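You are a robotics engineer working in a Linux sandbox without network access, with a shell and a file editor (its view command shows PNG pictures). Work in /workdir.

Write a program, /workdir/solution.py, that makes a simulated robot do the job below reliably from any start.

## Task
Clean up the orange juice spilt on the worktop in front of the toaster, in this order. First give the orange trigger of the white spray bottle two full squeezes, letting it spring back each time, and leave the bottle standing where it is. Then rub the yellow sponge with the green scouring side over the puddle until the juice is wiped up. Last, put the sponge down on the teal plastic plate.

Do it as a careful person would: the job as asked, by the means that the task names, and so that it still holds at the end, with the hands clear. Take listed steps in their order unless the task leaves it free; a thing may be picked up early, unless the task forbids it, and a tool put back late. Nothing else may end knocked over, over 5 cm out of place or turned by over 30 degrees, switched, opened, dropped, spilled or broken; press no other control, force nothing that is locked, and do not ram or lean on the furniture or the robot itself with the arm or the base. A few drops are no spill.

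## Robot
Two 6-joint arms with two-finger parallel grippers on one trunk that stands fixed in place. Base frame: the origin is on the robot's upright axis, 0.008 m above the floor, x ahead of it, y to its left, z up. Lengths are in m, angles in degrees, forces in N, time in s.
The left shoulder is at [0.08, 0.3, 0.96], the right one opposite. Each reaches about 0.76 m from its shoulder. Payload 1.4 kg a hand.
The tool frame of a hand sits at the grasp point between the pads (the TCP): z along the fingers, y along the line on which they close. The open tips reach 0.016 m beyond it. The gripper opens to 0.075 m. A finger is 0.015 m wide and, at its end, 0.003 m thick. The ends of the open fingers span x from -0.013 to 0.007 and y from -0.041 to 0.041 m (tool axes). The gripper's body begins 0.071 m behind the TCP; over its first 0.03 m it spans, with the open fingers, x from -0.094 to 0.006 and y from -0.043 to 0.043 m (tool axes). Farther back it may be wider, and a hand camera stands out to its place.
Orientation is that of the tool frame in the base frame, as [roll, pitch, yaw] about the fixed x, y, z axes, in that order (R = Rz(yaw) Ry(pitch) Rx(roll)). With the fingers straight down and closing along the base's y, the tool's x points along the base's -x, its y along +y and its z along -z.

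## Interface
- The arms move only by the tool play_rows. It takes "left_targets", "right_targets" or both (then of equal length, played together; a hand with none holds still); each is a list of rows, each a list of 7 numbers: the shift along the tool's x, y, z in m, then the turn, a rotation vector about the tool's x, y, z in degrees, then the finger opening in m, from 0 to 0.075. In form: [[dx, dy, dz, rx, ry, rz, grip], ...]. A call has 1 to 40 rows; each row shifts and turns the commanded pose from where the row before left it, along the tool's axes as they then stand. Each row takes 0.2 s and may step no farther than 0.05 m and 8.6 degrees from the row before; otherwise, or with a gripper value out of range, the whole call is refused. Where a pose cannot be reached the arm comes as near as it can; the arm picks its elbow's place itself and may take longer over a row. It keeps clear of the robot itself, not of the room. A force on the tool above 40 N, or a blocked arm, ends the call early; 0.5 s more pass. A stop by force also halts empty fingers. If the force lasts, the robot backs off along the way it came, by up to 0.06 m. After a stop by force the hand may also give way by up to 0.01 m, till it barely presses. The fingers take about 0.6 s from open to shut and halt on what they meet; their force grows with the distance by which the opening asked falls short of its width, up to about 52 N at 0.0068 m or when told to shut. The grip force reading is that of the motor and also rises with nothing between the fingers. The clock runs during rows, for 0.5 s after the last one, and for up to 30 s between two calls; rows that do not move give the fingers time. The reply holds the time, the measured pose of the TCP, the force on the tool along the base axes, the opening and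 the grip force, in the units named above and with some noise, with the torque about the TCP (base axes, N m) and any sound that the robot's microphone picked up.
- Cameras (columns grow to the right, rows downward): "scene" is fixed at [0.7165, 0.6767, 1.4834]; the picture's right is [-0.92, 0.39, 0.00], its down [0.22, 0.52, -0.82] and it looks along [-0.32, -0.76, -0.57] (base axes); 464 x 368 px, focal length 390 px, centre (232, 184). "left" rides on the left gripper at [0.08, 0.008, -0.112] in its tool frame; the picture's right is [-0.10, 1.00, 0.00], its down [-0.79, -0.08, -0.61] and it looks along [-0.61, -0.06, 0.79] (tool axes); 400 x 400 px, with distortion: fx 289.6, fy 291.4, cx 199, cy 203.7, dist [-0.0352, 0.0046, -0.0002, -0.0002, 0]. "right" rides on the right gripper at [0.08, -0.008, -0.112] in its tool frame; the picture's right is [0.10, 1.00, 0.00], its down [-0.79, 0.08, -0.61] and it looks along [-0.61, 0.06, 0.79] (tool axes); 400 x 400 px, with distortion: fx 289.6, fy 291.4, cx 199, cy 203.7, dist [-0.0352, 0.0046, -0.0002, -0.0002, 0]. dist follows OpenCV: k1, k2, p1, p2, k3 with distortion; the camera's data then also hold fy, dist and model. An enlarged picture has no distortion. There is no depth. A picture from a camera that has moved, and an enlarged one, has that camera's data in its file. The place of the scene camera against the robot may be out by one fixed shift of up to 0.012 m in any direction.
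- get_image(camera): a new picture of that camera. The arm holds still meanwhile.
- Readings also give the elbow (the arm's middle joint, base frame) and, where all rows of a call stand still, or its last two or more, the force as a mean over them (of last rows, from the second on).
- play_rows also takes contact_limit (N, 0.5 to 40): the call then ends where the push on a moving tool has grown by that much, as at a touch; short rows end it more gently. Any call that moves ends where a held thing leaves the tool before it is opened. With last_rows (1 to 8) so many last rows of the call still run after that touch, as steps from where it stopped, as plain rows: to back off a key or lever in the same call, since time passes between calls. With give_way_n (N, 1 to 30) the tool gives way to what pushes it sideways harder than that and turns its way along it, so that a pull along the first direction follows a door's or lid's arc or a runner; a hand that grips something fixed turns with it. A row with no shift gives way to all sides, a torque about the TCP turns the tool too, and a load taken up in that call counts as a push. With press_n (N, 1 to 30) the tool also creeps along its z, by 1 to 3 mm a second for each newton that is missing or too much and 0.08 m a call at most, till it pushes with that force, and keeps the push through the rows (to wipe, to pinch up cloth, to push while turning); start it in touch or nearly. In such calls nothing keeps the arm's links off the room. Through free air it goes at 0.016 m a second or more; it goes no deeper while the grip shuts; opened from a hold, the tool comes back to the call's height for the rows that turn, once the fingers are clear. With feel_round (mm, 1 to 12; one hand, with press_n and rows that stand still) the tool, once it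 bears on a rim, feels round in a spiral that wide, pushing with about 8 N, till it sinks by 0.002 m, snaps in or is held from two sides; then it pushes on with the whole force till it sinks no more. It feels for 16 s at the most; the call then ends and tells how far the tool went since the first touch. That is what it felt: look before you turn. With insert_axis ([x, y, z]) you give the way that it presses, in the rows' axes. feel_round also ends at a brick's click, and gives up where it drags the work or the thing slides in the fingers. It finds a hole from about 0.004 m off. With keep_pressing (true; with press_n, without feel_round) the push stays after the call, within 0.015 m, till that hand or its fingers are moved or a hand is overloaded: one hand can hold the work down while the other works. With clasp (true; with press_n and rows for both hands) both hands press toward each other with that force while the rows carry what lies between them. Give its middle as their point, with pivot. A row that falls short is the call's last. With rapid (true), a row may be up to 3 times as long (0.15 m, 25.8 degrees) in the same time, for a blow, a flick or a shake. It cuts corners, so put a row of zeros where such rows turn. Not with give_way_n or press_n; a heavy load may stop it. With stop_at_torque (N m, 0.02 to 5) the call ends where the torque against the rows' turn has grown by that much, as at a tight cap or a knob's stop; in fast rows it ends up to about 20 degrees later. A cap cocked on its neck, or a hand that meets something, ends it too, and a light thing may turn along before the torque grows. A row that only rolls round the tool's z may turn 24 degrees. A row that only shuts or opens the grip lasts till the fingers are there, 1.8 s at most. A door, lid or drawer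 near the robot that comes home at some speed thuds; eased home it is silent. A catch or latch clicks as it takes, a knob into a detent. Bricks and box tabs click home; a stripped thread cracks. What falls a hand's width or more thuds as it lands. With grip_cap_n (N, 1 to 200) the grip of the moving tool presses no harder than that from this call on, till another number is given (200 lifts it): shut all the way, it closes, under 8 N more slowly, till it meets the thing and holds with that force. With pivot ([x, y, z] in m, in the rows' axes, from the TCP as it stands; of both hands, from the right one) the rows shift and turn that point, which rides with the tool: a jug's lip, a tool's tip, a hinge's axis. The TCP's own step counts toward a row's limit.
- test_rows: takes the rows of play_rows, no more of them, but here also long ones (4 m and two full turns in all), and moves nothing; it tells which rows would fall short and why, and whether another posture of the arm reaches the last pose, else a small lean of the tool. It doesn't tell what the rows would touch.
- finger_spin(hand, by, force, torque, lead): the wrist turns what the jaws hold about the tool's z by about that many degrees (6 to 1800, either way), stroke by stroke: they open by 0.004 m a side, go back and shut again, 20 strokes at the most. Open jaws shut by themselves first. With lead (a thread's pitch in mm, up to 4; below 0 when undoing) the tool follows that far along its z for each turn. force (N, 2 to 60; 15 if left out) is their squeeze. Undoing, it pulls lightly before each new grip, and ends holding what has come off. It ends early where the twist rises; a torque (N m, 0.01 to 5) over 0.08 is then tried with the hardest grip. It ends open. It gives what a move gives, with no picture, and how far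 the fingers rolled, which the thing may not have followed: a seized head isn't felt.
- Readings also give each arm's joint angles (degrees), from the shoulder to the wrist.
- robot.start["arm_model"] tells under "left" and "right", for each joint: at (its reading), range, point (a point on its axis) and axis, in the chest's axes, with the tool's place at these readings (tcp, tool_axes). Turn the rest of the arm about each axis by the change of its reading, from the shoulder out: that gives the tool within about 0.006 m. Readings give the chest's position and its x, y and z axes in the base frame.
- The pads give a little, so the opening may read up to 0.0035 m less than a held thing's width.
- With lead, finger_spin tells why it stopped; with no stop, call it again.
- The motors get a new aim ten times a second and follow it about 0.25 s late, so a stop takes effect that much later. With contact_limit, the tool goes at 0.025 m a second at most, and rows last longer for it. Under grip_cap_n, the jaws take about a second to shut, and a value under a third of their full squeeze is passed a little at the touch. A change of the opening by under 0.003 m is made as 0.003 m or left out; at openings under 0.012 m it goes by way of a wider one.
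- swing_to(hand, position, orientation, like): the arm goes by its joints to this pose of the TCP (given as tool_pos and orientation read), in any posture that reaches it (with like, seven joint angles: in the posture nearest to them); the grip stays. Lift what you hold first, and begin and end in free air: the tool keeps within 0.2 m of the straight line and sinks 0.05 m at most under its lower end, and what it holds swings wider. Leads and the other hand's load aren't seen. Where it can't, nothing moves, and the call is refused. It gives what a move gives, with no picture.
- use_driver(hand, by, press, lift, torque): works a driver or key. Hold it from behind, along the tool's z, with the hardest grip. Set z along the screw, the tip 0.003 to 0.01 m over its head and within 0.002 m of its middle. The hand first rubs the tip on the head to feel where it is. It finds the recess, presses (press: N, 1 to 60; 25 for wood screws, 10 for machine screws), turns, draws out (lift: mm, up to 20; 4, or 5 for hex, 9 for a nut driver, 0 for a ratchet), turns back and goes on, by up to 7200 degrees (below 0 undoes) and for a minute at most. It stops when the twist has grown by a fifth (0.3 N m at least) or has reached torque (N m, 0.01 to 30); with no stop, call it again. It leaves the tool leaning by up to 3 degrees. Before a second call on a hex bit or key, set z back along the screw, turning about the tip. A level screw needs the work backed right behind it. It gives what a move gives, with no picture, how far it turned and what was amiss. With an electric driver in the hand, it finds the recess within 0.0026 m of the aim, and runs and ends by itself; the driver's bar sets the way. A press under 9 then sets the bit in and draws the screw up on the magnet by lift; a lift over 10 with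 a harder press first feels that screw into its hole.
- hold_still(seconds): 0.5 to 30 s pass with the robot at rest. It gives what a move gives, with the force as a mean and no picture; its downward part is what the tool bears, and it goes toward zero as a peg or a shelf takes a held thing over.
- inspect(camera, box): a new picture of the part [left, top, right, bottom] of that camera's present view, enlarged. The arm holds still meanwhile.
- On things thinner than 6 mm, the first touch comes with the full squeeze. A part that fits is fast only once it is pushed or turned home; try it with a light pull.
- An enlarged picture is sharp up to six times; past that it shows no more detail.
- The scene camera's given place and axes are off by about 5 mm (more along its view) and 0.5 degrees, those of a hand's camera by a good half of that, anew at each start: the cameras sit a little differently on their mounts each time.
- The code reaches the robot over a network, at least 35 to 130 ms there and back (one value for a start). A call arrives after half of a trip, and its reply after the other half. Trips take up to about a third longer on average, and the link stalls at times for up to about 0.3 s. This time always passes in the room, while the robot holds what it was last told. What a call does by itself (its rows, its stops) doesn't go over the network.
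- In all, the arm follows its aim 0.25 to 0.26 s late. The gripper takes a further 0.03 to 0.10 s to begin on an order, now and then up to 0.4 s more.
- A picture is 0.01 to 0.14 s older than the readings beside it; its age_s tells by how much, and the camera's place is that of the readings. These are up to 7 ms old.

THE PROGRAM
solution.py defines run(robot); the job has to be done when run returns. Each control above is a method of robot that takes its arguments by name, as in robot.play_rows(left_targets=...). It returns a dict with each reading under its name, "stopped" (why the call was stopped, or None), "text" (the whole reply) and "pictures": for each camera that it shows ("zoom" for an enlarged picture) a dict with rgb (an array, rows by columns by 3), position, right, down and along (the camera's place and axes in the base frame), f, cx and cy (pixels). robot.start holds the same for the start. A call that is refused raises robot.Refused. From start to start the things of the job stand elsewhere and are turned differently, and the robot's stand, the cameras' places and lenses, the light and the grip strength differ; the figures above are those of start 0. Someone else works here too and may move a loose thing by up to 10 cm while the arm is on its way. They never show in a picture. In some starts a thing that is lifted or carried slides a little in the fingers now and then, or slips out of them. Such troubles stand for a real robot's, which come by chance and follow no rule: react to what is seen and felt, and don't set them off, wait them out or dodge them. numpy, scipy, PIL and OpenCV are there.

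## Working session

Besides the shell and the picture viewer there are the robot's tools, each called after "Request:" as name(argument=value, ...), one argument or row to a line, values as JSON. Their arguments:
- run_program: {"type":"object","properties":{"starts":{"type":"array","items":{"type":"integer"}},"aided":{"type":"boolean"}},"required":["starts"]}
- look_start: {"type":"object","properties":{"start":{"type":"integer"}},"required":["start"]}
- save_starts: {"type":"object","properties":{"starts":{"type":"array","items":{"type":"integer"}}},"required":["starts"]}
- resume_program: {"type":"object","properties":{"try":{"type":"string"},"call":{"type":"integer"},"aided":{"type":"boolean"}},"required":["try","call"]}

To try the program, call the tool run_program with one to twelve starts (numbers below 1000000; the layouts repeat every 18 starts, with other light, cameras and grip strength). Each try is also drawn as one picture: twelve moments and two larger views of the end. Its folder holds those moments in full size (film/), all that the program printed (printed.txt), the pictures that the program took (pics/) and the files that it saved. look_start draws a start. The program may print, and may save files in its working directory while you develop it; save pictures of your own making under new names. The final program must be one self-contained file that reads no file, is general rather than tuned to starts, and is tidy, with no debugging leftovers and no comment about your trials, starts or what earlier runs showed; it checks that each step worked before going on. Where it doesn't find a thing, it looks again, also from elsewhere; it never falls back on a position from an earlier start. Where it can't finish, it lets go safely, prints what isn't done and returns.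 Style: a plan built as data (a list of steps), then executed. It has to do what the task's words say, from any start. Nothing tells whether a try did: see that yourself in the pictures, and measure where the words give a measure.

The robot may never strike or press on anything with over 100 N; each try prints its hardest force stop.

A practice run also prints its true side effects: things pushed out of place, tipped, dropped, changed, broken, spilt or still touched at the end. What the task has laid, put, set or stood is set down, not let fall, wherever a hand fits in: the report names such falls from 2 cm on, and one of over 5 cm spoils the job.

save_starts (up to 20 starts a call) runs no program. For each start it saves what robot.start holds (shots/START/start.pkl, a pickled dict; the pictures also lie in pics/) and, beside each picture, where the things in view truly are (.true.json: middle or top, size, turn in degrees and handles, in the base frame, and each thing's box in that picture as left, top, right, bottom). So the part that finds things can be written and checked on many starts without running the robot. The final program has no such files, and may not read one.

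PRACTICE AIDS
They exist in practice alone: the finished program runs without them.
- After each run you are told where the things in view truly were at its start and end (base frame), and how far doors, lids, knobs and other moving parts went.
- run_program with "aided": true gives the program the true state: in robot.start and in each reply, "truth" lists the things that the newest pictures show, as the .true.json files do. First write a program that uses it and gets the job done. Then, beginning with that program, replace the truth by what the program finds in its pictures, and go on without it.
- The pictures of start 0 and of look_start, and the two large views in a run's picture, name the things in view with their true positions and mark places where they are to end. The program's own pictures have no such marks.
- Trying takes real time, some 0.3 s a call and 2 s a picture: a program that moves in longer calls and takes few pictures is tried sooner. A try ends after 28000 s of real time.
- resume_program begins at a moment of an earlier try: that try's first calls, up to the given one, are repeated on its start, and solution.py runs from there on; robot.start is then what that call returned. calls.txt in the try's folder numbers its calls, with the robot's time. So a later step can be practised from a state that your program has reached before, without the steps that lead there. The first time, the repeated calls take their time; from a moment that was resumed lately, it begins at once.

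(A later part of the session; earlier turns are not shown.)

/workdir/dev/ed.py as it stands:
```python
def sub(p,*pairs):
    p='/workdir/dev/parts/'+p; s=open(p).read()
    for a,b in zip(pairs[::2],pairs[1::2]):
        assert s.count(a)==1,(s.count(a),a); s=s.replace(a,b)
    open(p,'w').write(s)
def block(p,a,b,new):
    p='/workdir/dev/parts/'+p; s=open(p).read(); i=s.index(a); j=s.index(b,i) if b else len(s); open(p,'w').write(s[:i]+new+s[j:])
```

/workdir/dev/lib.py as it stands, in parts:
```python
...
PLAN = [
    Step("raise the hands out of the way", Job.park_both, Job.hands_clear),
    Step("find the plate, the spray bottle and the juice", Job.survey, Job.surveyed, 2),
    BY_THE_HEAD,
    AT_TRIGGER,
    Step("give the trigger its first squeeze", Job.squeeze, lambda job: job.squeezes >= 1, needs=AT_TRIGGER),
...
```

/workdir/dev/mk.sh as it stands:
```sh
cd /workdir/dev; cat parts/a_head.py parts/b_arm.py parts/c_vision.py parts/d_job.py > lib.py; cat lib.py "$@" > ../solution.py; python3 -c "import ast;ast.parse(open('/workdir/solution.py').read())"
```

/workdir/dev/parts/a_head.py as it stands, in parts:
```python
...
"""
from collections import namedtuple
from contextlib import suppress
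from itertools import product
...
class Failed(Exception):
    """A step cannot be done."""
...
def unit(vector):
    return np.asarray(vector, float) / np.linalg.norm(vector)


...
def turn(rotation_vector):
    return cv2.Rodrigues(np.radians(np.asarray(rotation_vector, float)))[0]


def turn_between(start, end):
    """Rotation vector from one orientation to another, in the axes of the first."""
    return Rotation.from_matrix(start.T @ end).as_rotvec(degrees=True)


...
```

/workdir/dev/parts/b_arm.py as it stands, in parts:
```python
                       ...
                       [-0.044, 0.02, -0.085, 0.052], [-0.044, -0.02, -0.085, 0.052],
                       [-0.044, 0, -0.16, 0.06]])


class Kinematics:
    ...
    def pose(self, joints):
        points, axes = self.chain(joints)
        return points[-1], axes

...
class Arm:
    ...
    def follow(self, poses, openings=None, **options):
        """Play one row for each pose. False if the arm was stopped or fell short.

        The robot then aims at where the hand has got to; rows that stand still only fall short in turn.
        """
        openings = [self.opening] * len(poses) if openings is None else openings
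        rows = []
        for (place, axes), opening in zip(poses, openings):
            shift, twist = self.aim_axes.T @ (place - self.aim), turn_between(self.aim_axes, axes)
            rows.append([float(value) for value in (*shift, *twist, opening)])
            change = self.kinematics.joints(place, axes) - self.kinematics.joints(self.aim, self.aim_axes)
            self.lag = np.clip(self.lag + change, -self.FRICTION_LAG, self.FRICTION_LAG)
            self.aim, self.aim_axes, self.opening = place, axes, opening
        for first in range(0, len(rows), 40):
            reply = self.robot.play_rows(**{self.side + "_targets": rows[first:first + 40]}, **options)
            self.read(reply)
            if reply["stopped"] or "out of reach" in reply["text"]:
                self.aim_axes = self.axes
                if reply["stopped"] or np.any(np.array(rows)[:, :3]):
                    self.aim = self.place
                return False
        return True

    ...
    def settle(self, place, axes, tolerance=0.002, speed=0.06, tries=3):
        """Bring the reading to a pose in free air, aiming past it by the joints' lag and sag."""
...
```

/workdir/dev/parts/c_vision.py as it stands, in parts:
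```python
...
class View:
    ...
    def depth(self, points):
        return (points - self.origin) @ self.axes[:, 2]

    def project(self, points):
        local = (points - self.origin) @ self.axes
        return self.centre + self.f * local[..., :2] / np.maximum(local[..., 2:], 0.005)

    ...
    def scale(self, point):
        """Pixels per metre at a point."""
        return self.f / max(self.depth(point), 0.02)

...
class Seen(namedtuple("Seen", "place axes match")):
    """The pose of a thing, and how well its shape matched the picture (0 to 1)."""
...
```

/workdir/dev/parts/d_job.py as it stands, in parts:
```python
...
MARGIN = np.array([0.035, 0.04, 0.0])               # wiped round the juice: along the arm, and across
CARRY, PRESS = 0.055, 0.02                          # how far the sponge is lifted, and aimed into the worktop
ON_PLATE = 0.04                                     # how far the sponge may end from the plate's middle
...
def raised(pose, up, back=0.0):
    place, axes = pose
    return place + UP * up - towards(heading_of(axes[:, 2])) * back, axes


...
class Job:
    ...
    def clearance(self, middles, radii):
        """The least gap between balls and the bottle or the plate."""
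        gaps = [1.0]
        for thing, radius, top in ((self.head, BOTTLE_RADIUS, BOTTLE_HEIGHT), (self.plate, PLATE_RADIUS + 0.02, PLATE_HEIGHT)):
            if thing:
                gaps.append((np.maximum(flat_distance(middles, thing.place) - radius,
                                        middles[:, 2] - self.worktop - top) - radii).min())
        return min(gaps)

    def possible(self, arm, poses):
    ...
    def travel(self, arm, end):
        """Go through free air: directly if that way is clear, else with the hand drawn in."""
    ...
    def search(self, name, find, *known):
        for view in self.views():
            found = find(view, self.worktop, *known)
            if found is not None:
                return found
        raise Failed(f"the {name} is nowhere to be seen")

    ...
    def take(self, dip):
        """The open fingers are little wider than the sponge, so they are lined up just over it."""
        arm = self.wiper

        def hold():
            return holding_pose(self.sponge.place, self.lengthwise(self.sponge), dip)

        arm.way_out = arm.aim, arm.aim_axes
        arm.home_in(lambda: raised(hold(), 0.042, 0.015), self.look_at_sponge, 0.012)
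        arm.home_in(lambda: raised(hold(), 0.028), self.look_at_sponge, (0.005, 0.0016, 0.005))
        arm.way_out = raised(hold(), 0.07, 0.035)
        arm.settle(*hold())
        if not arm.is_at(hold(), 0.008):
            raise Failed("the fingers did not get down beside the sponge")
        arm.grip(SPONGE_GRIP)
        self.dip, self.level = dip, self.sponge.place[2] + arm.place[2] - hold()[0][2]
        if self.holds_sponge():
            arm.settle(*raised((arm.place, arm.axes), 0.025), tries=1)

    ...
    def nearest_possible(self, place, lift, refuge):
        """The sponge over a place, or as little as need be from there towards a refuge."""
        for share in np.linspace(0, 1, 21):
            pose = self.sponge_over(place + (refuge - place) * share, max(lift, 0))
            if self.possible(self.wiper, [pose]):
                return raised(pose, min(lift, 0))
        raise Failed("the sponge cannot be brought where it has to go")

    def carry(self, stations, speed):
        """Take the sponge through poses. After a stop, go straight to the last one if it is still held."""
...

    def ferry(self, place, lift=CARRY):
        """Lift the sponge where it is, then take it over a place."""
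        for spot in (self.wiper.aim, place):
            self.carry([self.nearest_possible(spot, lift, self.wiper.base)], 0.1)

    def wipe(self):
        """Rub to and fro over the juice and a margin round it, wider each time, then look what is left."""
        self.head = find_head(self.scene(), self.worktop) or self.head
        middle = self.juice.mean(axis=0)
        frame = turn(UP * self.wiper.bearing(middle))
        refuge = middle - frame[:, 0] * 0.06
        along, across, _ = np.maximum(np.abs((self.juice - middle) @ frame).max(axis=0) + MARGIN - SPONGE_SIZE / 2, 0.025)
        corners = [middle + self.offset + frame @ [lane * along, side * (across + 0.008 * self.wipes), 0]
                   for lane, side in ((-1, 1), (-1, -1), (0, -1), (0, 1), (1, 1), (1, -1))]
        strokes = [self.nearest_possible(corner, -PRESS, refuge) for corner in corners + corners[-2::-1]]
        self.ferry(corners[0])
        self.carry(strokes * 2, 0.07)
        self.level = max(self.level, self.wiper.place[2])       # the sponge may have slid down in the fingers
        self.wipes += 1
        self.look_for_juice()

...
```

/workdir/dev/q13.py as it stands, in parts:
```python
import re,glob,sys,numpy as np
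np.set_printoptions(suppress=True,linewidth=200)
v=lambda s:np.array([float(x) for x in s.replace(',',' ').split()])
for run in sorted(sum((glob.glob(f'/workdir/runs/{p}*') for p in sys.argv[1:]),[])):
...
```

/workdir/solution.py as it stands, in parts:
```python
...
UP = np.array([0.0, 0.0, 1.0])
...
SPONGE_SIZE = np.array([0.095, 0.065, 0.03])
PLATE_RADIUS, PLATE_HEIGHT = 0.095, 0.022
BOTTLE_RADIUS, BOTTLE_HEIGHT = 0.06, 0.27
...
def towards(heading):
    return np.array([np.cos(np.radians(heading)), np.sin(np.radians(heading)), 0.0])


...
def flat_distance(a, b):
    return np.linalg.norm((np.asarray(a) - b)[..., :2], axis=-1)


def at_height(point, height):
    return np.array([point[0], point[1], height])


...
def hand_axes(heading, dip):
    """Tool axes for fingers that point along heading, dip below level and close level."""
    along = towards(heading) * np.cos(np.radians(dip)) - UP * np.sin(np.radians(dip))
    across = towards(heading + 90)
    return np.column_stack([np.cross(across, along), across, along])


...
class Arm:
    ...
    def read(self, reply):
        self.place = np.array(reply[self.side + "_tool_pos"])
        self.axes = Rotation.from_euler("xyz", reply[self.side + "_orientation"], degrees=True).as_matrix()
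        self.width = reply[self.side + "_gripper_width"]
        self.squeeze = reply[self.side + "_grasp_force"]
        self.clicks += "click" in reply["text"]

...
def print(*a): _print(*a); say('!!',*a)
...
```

```bash
cd /workdir/dev && grep -h "hand out of reach" ../runs/021_start41/trace.txt | sed 's/.*\[.left/left/' | cut -c1-300; python3 - <<'EOF'
from ed import *
sub('b_arm.py','''            if reply["stopped"] or "out of reach" in reply["text"]:
                self.aim_axes = self.axes
                if reply["stopped"] or np.any(np.array(rows)[:, :3]):
                    self.aim = self.place
                return False
''','''            if reply["stopped"]:
                self.aim, self.aim_axes = self.place, self.axes
                return False
            if short := re.search(SHORTFALL, reply["text"]):
                place, axes = poses[first + int(short["row"]) - 1]
                self.aim = place + unit(self.place - place) * float(short["shift"])
                self.aim_axes = axes @ turn(unit(turn_between(axes, self.axes)) * float(short["turn"]))
                return False
''','''        """Play one row for each pose. False if the arm was stopped or fell short.

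        The robot then aims at where the hand has got to; rows that stand still only fall short in turn.
        """
''','''        """Play one row for each pose. False if the arm was stopped or a row fell short, which ends the call."""
''','''                       [-0.044, 0, -0.16, 0.06]])
''','''                       [-0.044, 0, -0.16, 0.06]])
SHORTFALL = r"out of reach.*?row (?P<row>\\d+).*?short by (?P<shift>[\\d.]+) m and (?P<turn>[\\d.]+) degrees"
''')
sub('a_head.py','''    return np.asarray(vector, float) / np.linalg.norm(vector)''','''    return np.asarray(vector, float) / max(np.linalg.norm(vector), 1e-12)''')
sub('d_job.py','''        arm.settle(*hold())
''','''        arm.settle(*raised(hold(), -0.001), tolerance=(0.0035, 0.002, 0.0035))
''')
EOF
sh tv.sh ../runs/021_start43 | cut -c1-150 | sed -n '/INJECT/,/== pick/p'
```

```text
left hand out of reach, approached as far as the arm can: row 2 (row 2: joint 4 at its end (1 is at the shoulder); short by 0.016 m and 0.0 degrees)']
left hand out of reach, approached as far as the arm can: row 2 (row 2: joint 4 at its end (1 is at the shoulder); short by 0.01 m and 1.0 degrees)']
left hand out of reach, approached as far as the arm can: row 2 (row 2: joint 4 at its end (1 is at the shoulder); short by 0.022 m and 4.0 degrees)']
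left hand out of reach, approached as far as the arm can: row 4 (row 4: joint 4 at its end (1 is at the shoulder); short by 0.019 m and 2.0 degrees)']
INJECT tilt -25
#44 t=73.5 l n=8 [0.5731, -0.0328, 1.0181] w 0.0441 5.0   
#45 t=75.4 l n=6 [0.5792, -0.0383, 0.9479] w 0.0441 5.9   
#46 t=77.0 l n=4 [0.5791, -0.0383, 0.9478] w 0.0749 0.0   
#47 t=78.5 l n=4 [0.5727, -0.0351, 0.9725] w 0.0749 0.0   
#48 t=79.7 l n=3 [0.5727, -0.039, 0.9735] w 0.0749 0.1   
#49 t=80.8 l n=2 [0.5855, -0.0439, 0.9857] w 0.0749 0.1   
#50 t=82.5 l n=4 [0.5917, -0.0463, 0.996] w 0.0429 0.1   
#51 t=83.5 l n=2 [0.5924, -0.0465, 0.9957] w 0.0429 0.0   
#52 t=85.3 l n=5 [0.5748, -0.0346, 1.0208] w 0.0429 0.2   
#53 t=86.1 l n=1 [0.575, -0.0342, 1.0216] w 0.0429 0.0   
#54 t=88.5 l n=8 [0.5564, 0.1207, 1.0023] w 0.0429 0.0   
#55 t=89.3 l n=1 [0.5455, 0.1247, 1.0021] w 0.0429 0.0   
#56 t=90.9 l n=4 [0.5454, 0.1246, 1.0019] w 0.0749 0.0   
#57 t=92.4 l n=4 [0.5109, 0.1377, 1.0326] w 0.0749 0.1   
#58 t=98.6 l n=28 [0.0626, 0.5555, 1.1051] w 0.0749 0.0   
#60   > fit plate S [0.5536 0.2486 0.9125] yaw -0.2 up [0.   0.01 1.  ] m 0.99  0.0s | [0.563, 0.252, 0.931] 67.0 0
#62   > fit sponge S [ 0.581  -0.0554  0.92  ] yaw 152.1 up [-0.  0.  1.] m 0.98  0.1s | [0.581, -0.044, 0.936]  
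!! put the sponge down on the plate: its check did not hold
== pick up the sponge
```

```bash
cd /workdir/dev && python3 - <<'EOF'
from ed import *
sub('a_head.py','from collections import namedtuple\n','import re\nfrom collections import namedtuple\n')
block('d_job.py','    def ferry(self','    def wipe(self):','''    def ferry(self, place, lift=CARRY):
        """Lift the sponge where it is and, once the readings show that it is up, take it over a place."""
        arm = self.wiper
        lifted, across = (self.nearest_possible(spot, lift, arm.base) for spot in (arm.aim, place))
        for _ in range(3):
            self.carry([lifted], 0.1)
            if arm.place[2] > lifted[0][2] - 0.018:
                return self.carry([across], 0.1)
            arm.aim = arm.place
        raise Failed("the sponge does not come up")

''')
EOF
sh mk.sh && cd .. && python3 -m pyflakes solution.py 2>&1 | head; awk 'length>125{print FILENAME": "FNR": "length}' solution.py; python3 - <<'EOF'
import ast,re,collections
s=open('/workdir/solution.py').read(); t=ast.parse(s)
names=set()
for n in ast.walk(t):
    if isinstance(n,(ast.FunctionDef,ast.ClassDef)): names.add(n.name)
    if isinstance(n,ast.Name) and isinstance(n.ctx,ast.Store): names.add(n.id)
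    if isinstance(n,ast.Attribute) and isinstance(n.ctx,ast.Store): names.add(n.attr)
loads=collections.Counter([n.id for n in ast.walk(t) if isinstance(n,ast.Name) and isinstance(n.ctx,ast.Load)]+[n.attr for n in ast.walk(t) if isinstance(n,ast.Attribute) and isinstance(n.ctx,ast.Load)])
print([n for n in names if not loads[n]])
EOF
awk 'length>120' solution.py
```

```text
python3.13: No module named pyflakes
solution.py: 761: 127
solution.py: 981: 126
['_', 'run']
        return (np.abs((self.place - place) @ axes) < tolerance).all() and np.linalg.norm(turn_between(self.axes, axes)) < 4
                cv2.circle(mask, [int(value) for value in self.project(middle)], int(radius * self.scale(middle)), 1, -1)
        if view.depth(place) > 0 and 0.25 < np.hypot(*place[:2]) < 0.95 and least < area / view.scale(place) ** 2 < most:
        if np.linalg.norm(middle - view.project(guess + UP * 0.025)) < 0.085 * scale and 2e-5 < area / scale ** 2 < 3e-3:
        for thing, radius, top in ((self.head, BOTTLE_RADIUS, BOTTLE_HEIGHT), (self.plate, PLATE_RADIUS + 0.02, PLATE_HEIGHT)):
            outcomes = [sponge._replace(place=sponge.place - away * pull * share, axes=turn(UP * twist * share) @ sponge.axes)
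            if not (nudges_left and ON_PLATE < flat_distance(self.sponge.place, self.plate.place) < PLATE_RADIUS + 0.035):
            self.travel(arm, (at_height(arm.base + towards(bearing) * reach, self.worktop + 0.12), hand_axes(bearing, 46)))
        along, across, _ = np.maximum(np.abs((self.juice - middle) @ frame).max(axis=0) + MARGIN - SPONGE_SIZE / 2, 0.025)
```

```bash
cd /workdir/dev && python3 - <<'EOF'
from ed import *
sub('b_arm.py','''        return (np.abs((self.place - place) @ axes) < tolerance).all() and np.linalg.norm(turn_between(self.axes, axes)) < 4
''','''        near = (np.abs((self.place - place) @ axes) < tolerance).all()
        return near and np.linalg.norm(turn_between(self.axes, axes)) < 4
''')
sub('c_vision.py','''                cv2.circle(mask, [int(value) for value in self.project(middle)], int(radius * self.scale(middle)), 1, -1)
''','''                cv2.circle(mask, self.project(middle).astype(int).tolist(), int(radius * self.scale(middle)), 1, -1)
''','''        if view.depth(place) > 0 and 0.25 < np.hypot(*place[:2]) < 0.95 and least < area / view.scale(place) ** 2 < most:
''','''        near = view.depth(place) > 0 and 0.25 < np.hypot(*place[:2]) < 0.95
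        if near and least < area / view.scale(place) ** 2 < most:
''','''        if np.linalg.norm(middle - view.project(guess + UP * 0.025)) < 0.085 * scale and 2e-5 < area / scale ** 2 < 3e-3:
''','''        near = np.linalg.norm(middle - view.project(guess + UP * 0.025)) < 0.085 * scale
        if near and 2e-5 < area / scale ** 2 < 3e-3:
''')
sub('d_job.py','''        gaps = [1.0]
        for thing, radius, top in ((self.head, BOTTLE_RADIUS, BOTTLE_HEIGHT), (self.plate, PLATE_RADIUS + 0.02, PLATE_HEIGHT)):
            if thing:
                gaps.append((np.maximum(flat_distance(middles, thing.place) - radius,
                                        middles[:, 2] - self.worktop - top) - radii).min())
        return min(gaps)
''','''        obstacles = (self.head, BOTTLE_RADIUS, BOTTLE_HEIGHT), (self.plate, PLATE_RADIUS + 0.02, PLATE_HEIGHT)
        gaps = [np.maximum(flat_distance(middles, thing.place) - radius, middles[:, 2] - self.worktop - top) - radii
                for thing, radius, top in obstacles if thing]
        return np.min(gaps, initial=1.0)
''','''            outcomes = [sponge._replace(place=sponge.place - away * pull * share, axes=turn(UP * twist * share) @ sponge.axes)
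''','''            outcomes = [Seen(sponge.place - away * pull * share, turn(UP * twist * share) @ sponge.axes, sponge.match)
''','''            if not (nudges_left and ON_PLATE < flat_distance(self.sponge.place, self.plate.place) < PLATE_RADIUS + 0.035):
                break
''','''            on_rim = ON_PLATE < flat_distance(self.sponge.place, self.plate.place) < PLATE_RADIUS + 0.035
            if not (on_rim and nudges_left):
                break
''','''            self.travel(arm, (at_height(arm.base + towards(bearing) * reach, self.worktop + 0.12), hand_axes(bearing, 46)))
''','''            viewpoint = at_height(arm.base + towards(bearing) * reach, self.worktop + 0.12)
            self.travel(arm, (viewpoint, hand_axes(bearing, 46)))
''','''        along, across, _ = np.maximum(np.abs((self.juice - middle) @ frame).max(axis=0) + MARGIN - SPONGE_SIZE / 2, 0.025)
''','''        extent = np.abs((self.juice - middle) @ frame).max(axis=0)
        along, across, _ = np.maximum(extent + MARGIN - SPONGE_SIZE / 2, 0.025)
''')
EOF
sh mk.sh && awk 'length>120' ../solution.py; tail -5 ../solution.py; grep -n "truth\|pickle\|open(" ../solution.py; python3 -c "
print([(s,s%18) for s in [200,201,203,204,205,207,208,209,210,211,212,213]])"
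```

```text
        except Failed as error:
            job.give_up()
            print(f"Stopped: {error}. Not done:", "; ".join(left.goal for left in PLAN[number:]))
            return
    print("Done: sprayed twice, wiped up the juice and put the sponge on the plate.")
[(200, 2), (201, 3), (203, 5), (204, 6), (205, 7), (207, 9), (208, 10), (209, 11), (210, 12), (211, 13), (212, 14), (213, 15)]
```

Request:
run_program(
  starts=[200,201,203,204,205,206,207,208,209,210,211,212],
)

```text
start 200: the program ran to its end; ended at 180 s after 109 calls; force stops 0; side effects: none; picture: runs/022_start200/film.png
truly, at the start (base frame, m): second spray bottle trigger middle [0.55, -0.26, 1.127], turned to -0.0 degrees (shut 0.0, open 20.0); sponge middle [0.585, 0.05, 0.918]; plastic plate middle [0.556, 0.251, 0.913], turned 138.0 degrees; spray bottle middle [0.528, -0.289, 1.037], turned -127.0 degrees; egg cup middle [0.68, -0.354, 0.929], turned -87.0 degrees; pot cupboard right door middle [0.426, -0.272, 0.474], turned to 0.0 degrees (shut 0.0, open 105.0); pot cupboard left door middle [0.405, 0.148, 0.474], turned to 0.0 degrees (shut 0.0, open 105.0)
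truly, at the end (base frame, m): second spray bottle trigger middle [0.552, -0.258, 1.127], turned to -0.0 degrees (shut 0.0, open 20.0); sponge middle [0.549, 0.251, 0.927]; plastic plate middle [0.556, 0.251, 0.913], turned 138.0 degrees; spray bottle middle [0.529, -0.286, 1.037], turned -128.0 degrees; egg cup middle [0.68, -0.354, 0.929], turned -87.0 degrees
truly, parts that move: second spray bottle trigger turns from 0 (shut) to 20 (open) degrees: -0 at the start, -0 to 20 on the way, -0 at the end; pot cupboard right door turns from 0 (shut) to 105 (open) degrees: 0 at the start, 0 to 0 on the way, 0 at the end; pot cupboard left door turns from 0 (shut) to 105 (open) degrees: 0 at the start, 0 to 0 on the way, 0 at the end; left browning slider slides from 0 (shut) to 54 (open) mm: 27 at the start, 27 to 27 on the way, 27 at the end; right toaster lever slides from 0 (shut) to 68 (open) mm: -0 at the start, -0 to -0 on the way, -0 at the end; left toaster lever slides from 0 (shut) to 68 (open) mm: -0 at the start, -0 to -0 on the way, -0 at the end; right browning slider slides from 0 (shut) to 54 (open) mm: 27 at the start, 27 to 27 on the way, 27 at the end
Done: sprayed twice, wiped up the juice and put the sponge on the plate.

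start 201: the program ran to its end; ended at 141 s after 106 calls; force stops 0; side effects: none; picture: runs/022_start201/film.png
truly, at the start (base frame, m): second spray bottle trigger middle [0.573, -0.157, 1.126], turned to -0.0 degrees (shut 0.0, open 20.0); sponge middle [0.554, 0.184, 0.917]; plastic plate middle [0.545, 0.363, 0.912], turned -169.0 degrees; spray bottle middle [0.552, -0.187, 1.035], turned -125.0 degrees; egg cup middle [0.706, -0.246, 0.928], turned -85.0 degrees; pot cupboard left door middle [0.413, 0.246, 0.473], turned to 0.0 degrees (shut 0.0, open 105.0); left browning slider middle [0.716, 0.141, 0.945], slid to 0.027 (shut 0.0, open 0.054)
truly, at the end (base frame, m): second spray bottle trigger middle [0.589, -0.159, 1.126], turned to -0.0 degrees (shut 0.0, open 20.0); sponge middle [0.544, 0.359, 0.926]; plastic plate middle [0.548, 0.361, 0.912], turned -168.0 degrees; spray bottle middle [0.56, -0.182, 1.035], turned -142.0 degrees; egg cup middle [0.706, -0.246, 0.928], turned -85.0 degrees
truly, parts that move: second spray bottle trigger turns from 0 (shut) to 20 (open) degrees: -0 at the start, -0 to 20 on the way, -0 at the end; pot cupboard left door turns from 0 (shut) to 105 (open) degrees: 0 at the start, 0 to 0 on the way, 0 at the end; left browning slider slides from 0 (shut) to 54 (open) mm: 27 at the start, 27 to 27 on the way, 27 at the end; right toaster lever slides from 0 (shut) to 68 (open) mm: -0 at the start, -0 to -0 on the way, -0 at the end; left toaster lever slides from 0 (shut) to 68 (open) mm: -0 at the start, -0 to -0 on the way, -0 at the end; right browning slider slides from 0 (shut) to 54 (open) mm: 27 at the start, 27 to 27 on the way, 27 at the end
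give the trigger its second squeeze: its check did not hold
Done: sprayed twice, wiped up the juice and put the sponge on the plate.

start 203: the program ran to its end; ended at 176 s after 102 calls; force stops 0; side effects: none; picture: runs/022_start203/film.png
truly, at the start (base frame, m): sponge middle [0.64, 0.03, 0.923]; plastic plate middle [0.608, 0.226, 0.917], turned 167.0 degrees; spray bottle middle [0.524, -0.293, 1.041], turned -135.0 degrees; egg cup middle [0.666, -0.378, 0.934], turned -95.0 degrees; pot cupboard right door middle [0.426, -0.262, 0.479], turned to 0.0 degrees (shut 0.0, open 105.0)
truly, at the end (base frame, m): second spray bottle trigger middle [0.552, -0.264, 1.132], turned to -0.0 degrees (shut 0.0, open 20.0); sponge middle [0.61, 0.228, 0.932]; plastic plate middle [0.61, 0.226, 0.917], turned 167.0 degrees; spray bottle middle [0.526, -0.29, 1.041], turned -137.0 degrees; egg cup middle [0.666, -0.378, 0.934], turned -95.0 degrees
truly, parts that move: pot cupboard right door turns from 0 (shut) to 105 (open) degrees: 0 at the start, 0 to 0 on the way, 0 at the end; second spray bottle trigger turns from 0 (shut) to 20 (open) degrees: -0 at the start, -0 to 20 on the way, -0 at the end; left toaster lever slides from 0 (shut) to 68 (open) mm: -0 at the start, -0 to -0 on the way, -0 at the end; left browning slider slides from 0 (shut) to 54 (open) mm: 27 at the start, 27 to 27 on the way, 27 at the end; right browning slider slides from 0 (shut) to 54 (open) mm: 27 at the start, 27 to 27 on the way, 27 at the end; right toaster lever slides from 0 (shut) to 68 (open) mm: -0 at the start, -0 to -0 on the way, -0 at the end
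Done: sprayed twice, wiped up the juice and put the sponge on the plate.

start 204: the program ran to its end; ended at 134 s after 90 calls; force stops 0; side effects: none; picture: runs/022_start204/film.png
truly, at the start (base frame, m): second spray bottle trigger middle [0.561, -0.281, 1.133], turned to -0.0 degrees (shut 0.0, open 20.0); sponge middle [0.549, 0.017, 0.925]; plastic plate middle [0.525, 0.276, 0.919], turned 140.0 degrees; spray bottle middle [0.536, -0.308, 1.043], turned -131.0 degrees; egg cup middle [0.683, -0.383, 0.936], turned -91.0 degrees; pot cupboard right door middle [0.368, -0.292, 0.481], turned to 19.3 degrees (shut 0.0, open 105.0); pot cupboard left door middle [0.389, 0.143, 0.481], turned to 15.7 degrees (shut 0.0, open 105.0)
truly, at the end (base frame, m): second spray bottle trigger middle [0.565, -0.275, 1.134], turned to -0.0 degrees (shut 0.0, open 20.0); sponge middle [0.525, 0.277, 0.934]; plastic plate middle [0.525, 0.276, 0.919], turned 140.0 degrees; spray bottle middle [0.54, -0.302, 1.043], turned -133.0 degrees; egg cup middle [0.683, -0.383, 0.936], turned -91.0 degrees
truly, parts that move: second spray bottle trigger turns from 0 (shut) to 20 (open) degrees: -0 at the start, -0 to 20 on the way, -0 at the end; pot cupboard right door turns from 0 (shut) to 105 (open) degrees: 19.3 at the start, 19.3 to 19.3 on the way, 19.3 at the end; pot cupboard left door turns from 0 (shut) to 105 (open) degrees: 15.7 at the start, 15.7 to 15.7 on the way, 15.7 at the end; right cancel key slides from 0 (shut) to 2 (open) mm: -0 at the start, -0 to -0 on the way, -0 at the end; left cancel key slides from 0 (shut) to 2 (open) mm: -0 at the start, -0 to -0 on the way, -0 at the end; right toaster lever slides from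 0 (shut) to 68 (open) mm: -0 at the start, -0 to -0 on the way, -0 at the end; left browning slider slides from 0 (shut) to 54 (open) mm: 27 at the start, 27 to 27 on the way, 27 at the end; left toaster lever slides from 0 (shut) to 68 (open) mm: -0 at the start, -0 to -0 on the way, -0 at the end
Done: sprayed twice, wiped up the juice and put the sponge on the plate.

start 205: the program ran to its end; ended at 139 s after 119 calls; force stops 0; side effects: sponge was laid on the spill, not wiped over it; picture: runs/022_start205/film.png
truly, at the start (base frame, m): second spray bottle trigger middle [0.631, -0.203, 1.145], turned to -0.0 degrees (shut 0.0, open 20.0); sponge middle [0.521, 0.062, 0.936]; plastic plate middle [0.563, 0.252, 0.931], turned 67.0 degrees; spray bottle middle [0.61, -0.233, 1.055], turned -125.0 degrees; egg cup middle [0.764, -0.291, 0.947], turned -85.0 degrees; pot cupboard right door middle [0.507, -0.221, 0.492], turned to 0.0 degrees (shut 0.0, open 105.0); pot cupboard left door middle [0.468, 0.198, 0.492], turned to 0.0 degrees (shut 0.0, open 105.0)
truly, at the end (base frame, m): second spray bottle trigger middle [0.628, -0.204, 1.145], turned to -0.0 degrees (shut 0.0, open 20.0); sponge middle [0.521, 0.062, 0.936]; plastic plate middle [0.563, 0.252, 0.931], turned 67.0 degrees; spray bottle middle [0.608, -0.235, 1.055], turned -123.0 degrees
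truly, parts that move: second spray bottle trigger turns from 0 (shut) to 20 (open) degrees: -0 at the start, -0 to -0 on the way, -0 at the end; pot cupboard right door turns from 0 (shut) to 105 (open) degrees: 0 at the start, 0 to 0 on the way, 0 at the end; pot cupboard left door turns from 0 (shut) to 105 (open) degrees: 0 at the start, 0 to 0 on the way, 0 at the end; right toaster lever slides from 0 (shut) to 68 (open) mm: -0 at the start, -0 to -0 on the way, -0 at the end; left toaster lever slides from 0 (shut) to 68 (open) mm: -0 at the start, -0 to -0 on the way, -0 at the end
put the fingers round the trigger: its check did not hold
put the fingers round the trigger: its check did not hold
put the fingers round the trigger: its check did not hold
put the fingers round the trigger: its check did not hold
Stopped: could not put the fingers round the trigger. Not done: put the fingers round the trigger; give the trigger its first squeeze; let the trigger spring back; give the trigger its second squeeze; let the trigger spring back; leave the bottle standing; get the juice into a hand camera's view; pick up the sponge; wipe up the juice; put the sponge down on the plate; take the hands clear

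start 206: the simulator could not run this start; take another

start 207: the program ran to its end; ended at 153 s after 101 calls; force stops 0; side effects: none; picture: runs/022_start207/film.png
truly, at the start (base frame, m): second spray bottle trigger middle [0.613, -0.258, 1.131], turned to -0.0 degrees (shut 0.0, open 20.0); sponge middle [0.679, 0.055, 0.922]; plastic plate middle [0.542, 0.284, 0.917], turned -13.0 degrees; spray bottle middle [0.589, -0.285, 1.041], turned -131.0 degrees; egg cup middle [0.736, -0.361, 0.934], turned -91.0 degrees; pot cupboard right door middle [0.488, -0.261, 0.478], turned to 0.0 degrees (shut 0.0, open 105.0)
truly, at the end (base frame, m): second spray bottle trigger middle [0.618, -0.253, 1.131], turned to -0.0 degrees (shut 0.0, open 20.0); sponge middle [0.537, 0.29, 0.931]; plastic plate middle [0.542, 0.284, 0.917], turned -13.0 degrees; spray bottle middle [0.593, -0.279, 1.041], turned -135.0 degrees
truly, parts that move: second spray bottle trigger turns from 0 (shut) to 20 (open) degrees: -0 at the start, -0 to 20 on the way, -0 at the end; pot cupboard right door turns from 0 (shut) to 105 (open) degrees: 0 at the start, 0 to 0 on the way, 0 at the end; left browning slider slides from 0 (shut) to 54 (open) mm: 27 at the start, 27 to 27 on the way, 27 at the end; right toaster lever slides from 0 (shut) to 68 (open) mm: -0 at the start, -0 to -0 on the way, -0 at the end; left toaster lever slides from 0 (shut) to 68 (open) mm: -0 at the start, -0 to -0 on the way, -0 at the end; right browning slider slides from 0 (shut) to 54 (open) mm: 27 at the start, 27 to 27 on the way, 27 at the end
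Done: sprayed twice, wiped up the juice and put the sponge on the plate.

start 208: the program ran to its end; ended at 125 s after 88 calls; force stops 0; side effects: none; picture: runs/022_start208/film.png
truly, at the start (base frame, m): second spray bottle trigger middle [0.586, -0.294, 1.127], turned to -0.0 degrees (shut 0.0, open 20.0); sponge middle [0.58, 0.032, 0.918]; plastic plate middle [0.568, 0.284, 0.913], turned -41.0 degrees; spray bottle middle [0.563, -0.322, 1.037], turned -130.0 degrees; egg cup middle [0.711, -0.394, 0.929], turned -90.0 degrees; pot cupboard right door middle [0.461, -0.301, 0.474], turned to 0.0 degrees (shut 0.0, open 105.0)
truly, at the end (base frame, m): second spray bottle trigger middle [0.592, -0.287, 1.127], turned to -0.0 degrees (shut 0.0, open 20.0); sponge middle [0.566, 0.283, 0.927]; plastic plate middle [0.569, 0.284, 0.913], turned -41.0 degrees; spray bottle middle [0.567, -0.314, 1.037], turned -132.0 degrees; egg cup middle [0.711, -0.394, 0.929], turned -90.0 degrees
truly, parts that move: second spray bottle trigger turns from 0 (shut) to 20 (open) degrees: -0 at the start, -0 to 20 on the way, -0 at the end; pot cupboard right door turns from 0 (shut) to 105 (open) degrees: 0 at the start, 0 to 0 on the way, 0 at the end; right toaster lever slides from 0 (shut) to 68 (open) mm: -0 at the start, -0 to -0 on the way, -0 at the end; left browning slider slides from 0 (shut) to 54 (open) mm: 27 at the start, 27 to 27 on the way, 27 at the end; left toaster lever slides from 0 (shut) to 68 (open) mm: -0 at the start, -0 to -0 on the way, -0 at the end; right browning slider slides from 0 (shut) to 54 (open) mm: 27 at the start, 27 to 27 on the way, 27 at the end; timer clear key slides from 0 (shut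) to 2 (open) mm: -0 at the start, -0 to -0 on the way, -0 at the end; timer start key slides from 0 (shut) to 2 (open) mm: -0 at the start, -0 to -0 on the way, -0 at the end
Done: sprayed twice, wiped up the juice and put the sponge on the plate.

start 209: the program ran to its end; ended at 122 s after 89 calls; force stops 0; side effects: none; picture: runs/022_start209/film.png
truly, at the start (base frame, m): second spray bottle trigger middle [0.495, -0.266, 1.143], turned to -0.0 degrees (shut 0.0, open 20.0); sponge middle [0.441, 0.036, 0.934]; plastic plate middle [0.533, 0.208, 0.929], turned 101.0 degrees; spray bottle middle [0.471, -0.293, 1.053], turned -132.0 degrees; egg cup middle [0.616, -0.37, 0.946], turned -92.0 degrees
truly, at the end (base frame, m): second spray bottle trigger middle [0.497, -0.262, 1.143], turned to -0.0 degrees (shut 0.0, open 20.0); sponge middle [0.529, 0.205, 0.943]; plastic plate middle [0.534, 0.208, 0.929], turned 101.0 degrees; spray bottle middle [0.472, -0.289, 1.053], turned -132.0 degrees; egg cup middle [0.616, -0.37, 0.946], turned -92.0 degrees; right browning slider middle [0.668, -0.121, 0.962], slid to 0.027 (shut 0.0, open 0.054); right cancel key middle [0.703, -0.122, 1.113], slid to -0.0 (shut 0.0, open 0.002)
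truly, parts that move: second spray bottle trigger turns from 0 (shut) to 20 (open) degrees: -0 at the start, -0 to 20 on the way, -0 at the end; right browning slider slides from 0 (shut) to 54 (open) mm: 27 at the start, 27 to 27 on the way, 27 at the end; right cancel key slides from 0 (shut) to 2 (open) mm: -0 at the start, -0 to -0 on the way, -0 at the end; left browning slider slides from 0 (shut) to 54 (open) mm: 27 at the start, 27 to 27 on the way, 27 at the end; left cancel key slides from 0 (shut) to 2 (open) mm: -0 at the start, -0 to -0 on the way, -0 at the end; right toaster lever slides from 0 (shut) to 68 (open) mm: -0 at the start, -0 to -0 on the way, -0 at the end; left toaster lever slides from 0 (shut) to 68 (open) mm: -0 at the start, -0 to -0 on the way, -0 at the end; timer clear key slides from 0 (shut) to 2 (open) mm: -0 at the start, -0 to -0 on the way, -0 at the end
Done: sprayed twice, wiped up the juice and put the sponge on the plate.

start 210: the program ran to its end; ended at 118 s after 90 calls; force stops 0; side effects: none; picture: runs/022_start210/film.png
truly, at the start (base frame, m): second spray bottle trigger middle [0.669, -0.127, 1.143], turned to -0.0 degrees (shut 0.0, open 20.0); sponge middle [0.509, 0.099, 0.934]; plastic plate middle [0.678, 0.245, 0.929], turned -163.0 degrees; spray bottle middle [0.648, -0.157, 1.053], turned -125.0 degrees; pot cupboard left door middle [0.511, 0.276, 0.49], turned to 0.0 degrees (shut 0.0, open 105.0); egg cup middle [0.802, -0.217, 0.945], turned -85.0 degrees; left browning slider middle [0.812, 0.171, 0.962], slid to 0.027 (shut 0.0, open 0.054); pot cupboard right door middle [0.545, -0.143, 0.49], turned to 0.0 degrees (shut 0.0, open 105.0)
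truly, at the end (base frame, m): second spray bottle trigger middle [0.67, -0.124, 1.143], turned to -0.0 degrees (shut 0.0, open 20.0); sponge middle [0.681, 0.242, 0.943]; plastic plate middle [0.68, 0.245, 0.929], turned -163.0 degrees; spray bottle middle [0.649, -0.154, 1.053], turned -126.0 degrees
truly, parts that move: second spray bottle trigger turns from 0 (shut) to 20 (open) degrees: -0 at the start, -0 to 20 on the way, -0 at the end; pot cupboard left door turns from 0 (shut) to 105 (open) degrees: 0 at the start, 0 to 0 on the way, 0 at the end; left browning slider slides from 0 (shut) to 54 (open) mm: 27 at the start, 27 to 27 on the way, 27 at the end; pot cupboard right door turns from 0 (shut) to 105 (open) degrees: 0 at the start, 0 to 0 on the way, 0 at the end; right browning slider slides from 0 (shut) to 54 (open) mm: 27 at the start, 27 to 27 on the way, 27 at the end; right cancel key slides from 0 (shut) to 2 (open) mm: -0 at the start, -0 to -0 on the way, -0 at the end; right toaster lever slides from 0 (shut) to 68 (open) mm: -0 at the start, -0 to -0 on the way, -0 at the end; left cancel key slides from 0 (shut) to 2 (open) mm: -0 at the start, -0 to -0 on the way, -0 at the end
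Done: sprayed twice, wiped up the juice and put the sponge on the plate.

start 211: the program ran to its end; ended at 136 s after 93 calls; force stops 0; side effects: none; picture: runs/022_start211/film.png
truly, at the start (base frame, m): second spray bottle trigger middle [0.563, -0.247, 1.128], turned to -0.0 degrees (shut 0.0, open 20.0); sponge middle [0.436, 0.044, 0.919]; plastic plate middle [0.485, 0.272, 0.914], turned -42.0 degrees; spray bottle middle [0.542, -0.277, 1.037], turned -126.0 degrees; egg cup middle [0.695, -0.338, 0.93], turned -86.0 degrees; pot cupboard right door middle [0.389, -0.271, 0.475], turned to 14.4 degrees (shut 0.0, open 105.0); pot cupboard left door middle [0.409, 0.158, 0.475], turned to 0.0 degrees (shut 0.0, open 105.0)
truly, at the end (base frame, m): second spray bottle trigger middle [0.565, -0.247, 1.128], turned to -0.0 degrees (shut 0.0, open 20.0); sponge middle [0.492, 0.269, 0.928]; plastic plate middle [0.487, 0.272, 0.914], turned -42.0 degrees; spray bottle middle [0.542, -0.275, 1.037], turned -129.0 degrees; egg cup middle [0.695, -0.338, 0.93], turned -86.0 degrees
truly, parts that move: second spray bottle trigger turns from 0 (shut) to 20 (open) degrees: -0 at the start, -0 to 20 on the way, -0 at the end; pot cupboard right door turns from 0 (shut) to 105 (open) degrees: 14.4 at the start, 14.4 to 14.4 on the way, 14.4 at the end; pot cupboard left door turns from 0 (shut) to 105 (open) degrees: 0 at the start, 0 to 0 on the way, 0 at the end; right toaster lever slides from 0 (shut) to 68 (open) mm: -0 at the start, -0 to -0 on the way, -0 at the end; left toaster lever slides from 0 (shut) to 68 (open) mm: -0 at the start, -0 to -0 on the way, -0 at the end; left browning slider slides from 0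 (shut) to 54 (open) mm: 27 at the start, 27 to 27 on the way, 27 at the end; right browning slider slides from 0 (shut) to 54 (open) mm: 27 at the start, 27 to 27 on the way, 27 at the end
Done: sprayed twice, wiped up the juice and put the sponge on the plate.

start 212: the program ran to its end; ended at 133 s after 89 calls; force stops 0; side effects: none; picture: runs/022_start212/film.png
truly, at the start (base frame, m): second spray bottle trigger middle [0.588, -0.146, 1.144], turned to -0.0 degrees (shut 0.0, open 20.0); sponge middle [0.525, 0.141, 0.935]; plastic plate middle [0.59, 0.364, 0.93], turned 89.0 degrees; spray bottle middle [0.568, -0.177, 1.054], turned -123.0 degrees; pot cupboard left door middle [0.415, 0.251, 0.491], turned to 0.0 degrees (shut 0.0, open 105.0); egg cup middle [0.723, -0.231, 0.947], turned -83.0 degrees; pot cupboard right door middle [0.421, -0.175, 0.491], turned to 12.5 degrees (shut 0.0, open 105.0); left browning slider middle [0.72, 0.157, 0.963], slid to 0.027 (shut 0.0, open 0.054)
truly, at the end (base frame, m): second spray bottle trigger middle [0.589, -0.143, 1.144], turned to -0.0 degrees (shut 0.0, open 20.0); sponge middle [0.584, 0.363, 0.944]; plastic plate middle [0.59, 0.364, 0.93], turned 89.0 degrees; spray bottle middle [0.569, -0.174, 1.054], turned -124.0 degrees; egg cup middle [0.723, -0.231, 0.947], turned -83.0 degrees
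truly, parts that move: second spray bottle trigger turns from 0 (shut) to 20 (open) degrees: -0 at the start, -0 to 20 on the way, -0 at the end; pot cupboard left door turns from 0 (shut) to 105 (open) degrees: 0 at the start, 0 to 0 on the way, 0 at the end; pot cupboard right door turns from 0 (shut) to 105 (open) degrees: 12.5 at the start, 12.5 to 12.5 on the way, 12.5 at the end; left browning slider slides from 0 (shut) to 54 (open) mm: 27 at the start, 27 to 27 on the way, 27 at the end; left cancel key slides from 0 (shut) to 2 (open) mm: -0 at the start, -0 to -0 on the way, -0 at the end; right toaster lever slides from 0 (shut) to 68 (open) mm: -0 at the start, -0 to -0 on the way, -0 at the end; left toaster lever slides from 0 (shut) to 68 (open) mm: -0 at the start, -0 to -0 on the way, -0 at the end; right browning slider slides from 0 (shut) to 54 (open) mm: 27 at the start, 27 to 27 on the way, 27 at the end
Done: sprayed twice, wiped up the juice and put the sponge on the plate.
```

```bash
cd /workdir && cp -r dev/parts dev/parts_v2; ls runs/022_start205 runs/022_start205/pics | tr '\n' ' ' | sed 's/[0-9a-z_]*\.json//g'; echo; head -c 2500 runs/022_start205/calls.txt; echo; ls runs/022_start201/pics | tr '\n' ' ' | sed 's/[0-9a-z_]*\.json//g'; cat runs/022_start205/pics/02*_right.json | head -40
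```

```text
runs/022_start205: calls.txt film film.png pics printed.txt solution.py  runs/022_start205/pics:  000_left.png  000_right.png  000_scene.png  006_scene.png  007_zoom.png  008_scene.png  009_zoom.png  010_scene.png  011_zoom.png  012_scene.png  013_scene.png  014_zoom.png  017_left.png  020_left.png  024_left.png  031_left.png  038_left.png  045_left.png  052_left.png  059_left.png  067_left.png  074_left.png  081_left.png  088_left.png  096_left.png  103_left.png  110_left.png  117_left.png  124_left.png  131_left.png  138_left.png 
1 1.6 s play_rows
2 4.6 s play_rows
3 6.2 s play_rows
4 9.4 s play_rows
5 9.5 s get_image
6 9.6 s inspect
7 9.7 s get_image
8 9.8 s inspect
9 10.0 s get_image
10 10.2 s inspect
11 11.6 s get_image
12 11.7 s get_image
13 11.8 s inspect
14 18.4 s play_rows
15 18.5 s get_image
16 21.4 s play_rows
17 22.4 s play_rows
18 22.5 s get_image
19 23.9 s play_rows
20 24.9 s play_rows
21 25.0 s get_image
22 27.5 s play_rows
23 28.7 s play_rows
24 30.2 s play_rows
25 31.0 s play_rows
26 32.2 s play_rows
27 32.3 s get_image
28 33.9 s play_rows
29 35.3 s play_rows
30 36.5 s play_rows
31 37.3 s play_rows
32 39.1 s play_rows
33 39.2 s get_image
34 41.0 s play_rows
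35 42.0 s play_rows
36 43.4 s play_rows
37 44.2 s play_rows
38 45.5 s play_rows
39 45.5 s get_image
40 47.7 s play_rows
41 49.1 s play_rows
42 50.3 s play_rows
43 51.1 s play_rows
44 51.9 s play_rows
45 52.0 s get_image
46 53.4 s play_rows
47 54.9 s play_rows
48 55.9 s play_rows
49 56.7 s play_rows
50 57.7 s play_rows
51 57.8 s get_image
52 59.6 s play_rows
53 61.1 s play_rows
54 62.1 s play_rows
55 63.5 s play_rows
56 64.6 s play_rows
57 64.7 s get_image
58 66.2 s play_rows
59 67.4 s play_rows
60 68.9 s play_rows
61 69.9 s play_rows
62 71.3 s play_rows
63 71.4 s get_image
64 73.2 s play_rows
65 74.0 s play_rows
66 75.6 s play_rows
67 76.8 s play_rows
68 78.2 s play_rows
69 78.2 s get_image
70 79.6 s play_rows
71 80.6 s play_rows
72 81.6 s play_rows
73 82.6 s play_rows
74 84.0 s play_rows
75 84.1 s get_image
76 85.9 s play_rows
77 87.4 s play_rows
78 88.2 s play_rows
79 89.4 s play_rows
80 91.1 s play_rows
81 91.2 s get_image
82 92.5 s play_rows
83 93.5 s play_rows
84 94.6 s play_rows
85 95.8 s play_rows
86 96.6 s play_rows
87 96.7 s get_image
88 98.7 s play_rows
89 99.7 s play_rows
90 100.7 s play_rows
91 101.4 s play_rows
92 102.6 s play_rows
93 102.7 s get_image
94 104.5 s play_rows
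95 105.7 s play_rows
96 107.1 s play_rows
97 108.5 s play_rows
98 109.6 s play_rows
99 109.7 s get_image
100 112.1 s play_rows
101 113.3 s play_rows
102 114.1 s play_rows
103 115.6 s play_rows
104 117.4 s play_rows
105 117.5 s get_image
106 119.3 s play_rows
107 120.3 s play_rows
108 122.1 s play_rows
109 123.7 s play_rows
110 124.5 s play_rows
111 124.6 s get_image
112 126.5 s play_rows
113 127.3 s play_rows
114 128.1 s play_rows
115 129.1 s play_rows
116 130.2 s play_rows
117 130.3 s get_image
118 132.9 s play_rows
119 138.7 s play_rows

 000_left.png  000_right.png  000_scene.png  006_scene.png  007_zoom.png  008_scene.png  009_zoom.png  010_scene.png  011_zoom.png  012_scene.png  013_scene.png  014_zoom.png  018_left.png  020_left.png  023_left.png  025_left.png  033_left.png  042_left.png  044_left.png  050_left.png  056_scene.png  057_zoom.png  059_right.png  060_zoom.png  061_scene.png  062_zoom.png  063_scene.png  064_zoom.png  066_left.png  069_left.png  076_left.png  077_zoom.png  080_left.png  082_left.png  084_left.png  089_scene.png  090_zoom.png  103_right.png  104_zoom.png  105_scene.png  106_zoom.png  109_scene.png  110_zoom.png  113_left.png  119_scene.png  120_zoom.png  121_scene.png  122_zoom.png cat: 'runs/022_start205/pics/02*_right.json': No such file or directory
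```

```bash
cd /workdir/dev && cat > only_spray.py <<'EOF'
PLAN[9:]=[]
EOF
sh mk.sh dbg.py only_spray.py
```

```text
(no output)
```

Request:
run_program(
  starts=[201,205],
  aided=true,
)

```text
start 201: the program ran to its end; ended at 57 s after 40 calls; force stops 0; side effects: sponge was laid on the spill, not wiped over it; picture: runs/023_start201/film.png
truly, at the start (base frame, m): second spray bottle trigger middle [0.573, -0.157, 1.126], turned to -0.0 degrees (shut 0.0, open 20.0); sponge middle [0.554, 0.184, 0.917]; plastic plate middle [0.545, 0.363, 0.912], turned -169.0 degrees; spray bottle middle [0.552, -0.187, 1.035], turned -125.0 degrees; egg cup middle [0.706, -0.246, 0.928], turned -85.0 degrees; pot cupboard left door middle [0.413, 0.246, 0.473], turned to 0.0 degrees (shut 0.0, open 105.0); left browning slider middle [0.716, 0.141, 0.945], slid to 0.027 (shut 0.0, open 0.054)
truly, at the end (base frame, m): second spray bottle trigger middle [0.574, -0.152, 1.126], turned to -0.0 degrees (shut 0.0, open 20.0); sponge middle [0.554, 0.184, 0.917]; plastic plate middle [0.545, 0.363, 0.912], turned -169.0 degrees; spray bottle middle [0.554, -0.182, 1.036], turned -123.0 degrees; egg cup middle [0.706, -0.246, 0.928], turned -85.0 degrees
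truly, parts that move: second spray bottle trigger turns from 0 (shut) to 20 (open) degrees: -0 at the start, -0 to 20 on the way, -0 at the end; pot cupboard left door turns from 0 (shut) to 105 (open) degrees: 0 at the start, 0 to 0 on the way, 0 at the end; left browning slider slides from 0 (shut) to 54 (open) mm: 27 at the start, 27 to 27 on the way, 27 at the end; right toaster lever slides from 0 (shut) to 68 (open) mm: -0 at the start, -0 to -0 on the way, -0 at the end; left toaster lever slides from 0 (shut) to 68 (open) mm: -0 at the start, -0 to -0 on the way, -0 at the end
Done: sprayed twice, wiped up the juice and put the sponge on the plate.

start 205: the program ran to its end; ended at 587 s after 471 calls; force stops 0; side effects: egg cup tipped; spray cleaner tipped; spray cleaner was pushed out of place; egg cup was pushed out of place; sponge was laid on the spill, not wiped over it; picture: runs/023_start205/film.png
truly, at the start (base frame, m): second spray bottle trigger middle [0.631, -0.203, 1.145], turned to -0.0 degrees (shut 0.0, open 20.0); sponge middle [0.521, 0.062, 0.936]; plastic plate middle [0.563, 0.252, 0.931], turned 67.0 degrees; spray bottle middle [0.61, -0.233, 1.055], turned -125.0 degrees; egg cup middle [0.764, -0.291, 0.947], turned -85.0 degrees; pot cupboard right door middle [0.507, -0.221, 0.492], turned to 0.0 degrees (shut 0.0, open 105.0); pot cupboard left door middle [0.468, 0.198, 0.492], turned to 0.0 degrees (shut 0.0, open 105.0)
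truly, at the end (base frame, m): second spray bottle trigger middle [0.845, -0.368, 0.947], turned to -0.0 degrees (shut 0.0, open 20.0); sponge middle [0.521, 0.062, 0.936]; plastic plate middle [0.563, 0.252, 0.931], turned 67.0 degrees
truly, parts that move: second spray bottle trigger turns from 0 (shut) to 20 (open) degrees: -0 at the start, -0 to -0 on the way, -0 at the end; pot cupboard right door turns from 0 (shut) to 105 (open) degrees: 0 at the start, 0 to 0 on the way, 0 at the end; pot cupboard left door turns from 0 (shut) to 105 (open) degrees: 0 at the start, 0 to 0 on the way, 0 at the end; right toaster lever slides from 0 (shut) to 68 (open) mm: -0 at the start, -0 to -0 on the way, -0 at the end; left toaster lever slides from 0 (shut) to 68 (open) mm: -0 at the start, -0 to -0 on the way, -0 at the end
put the fingers round the trigger: its check did not hold
put the fingers round the trigger: its check did not hold
put the fingers round the trigger: the spray head is not where it was seen
bring a hand to the spray head: the spray bottle is nowhere to be seen
bring a hand to the spray head: the spray bottle is nowhere to be seen
bring a hand to the spray head: the spray bottle is nowhere to be seen
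bring a hand to the spray head: the spray bottle is nowhere to be seen
bring a hand to the spray head: the spray bottle is nowhere to be seen
Stopped: could not bring a hand to the spray head. Not done: put the fingers round the trigger; give the trigger its first squeeze; let the trigger spring back; give the trigger its second squeeze; let the trigger spring back; leave the bottle standing
```

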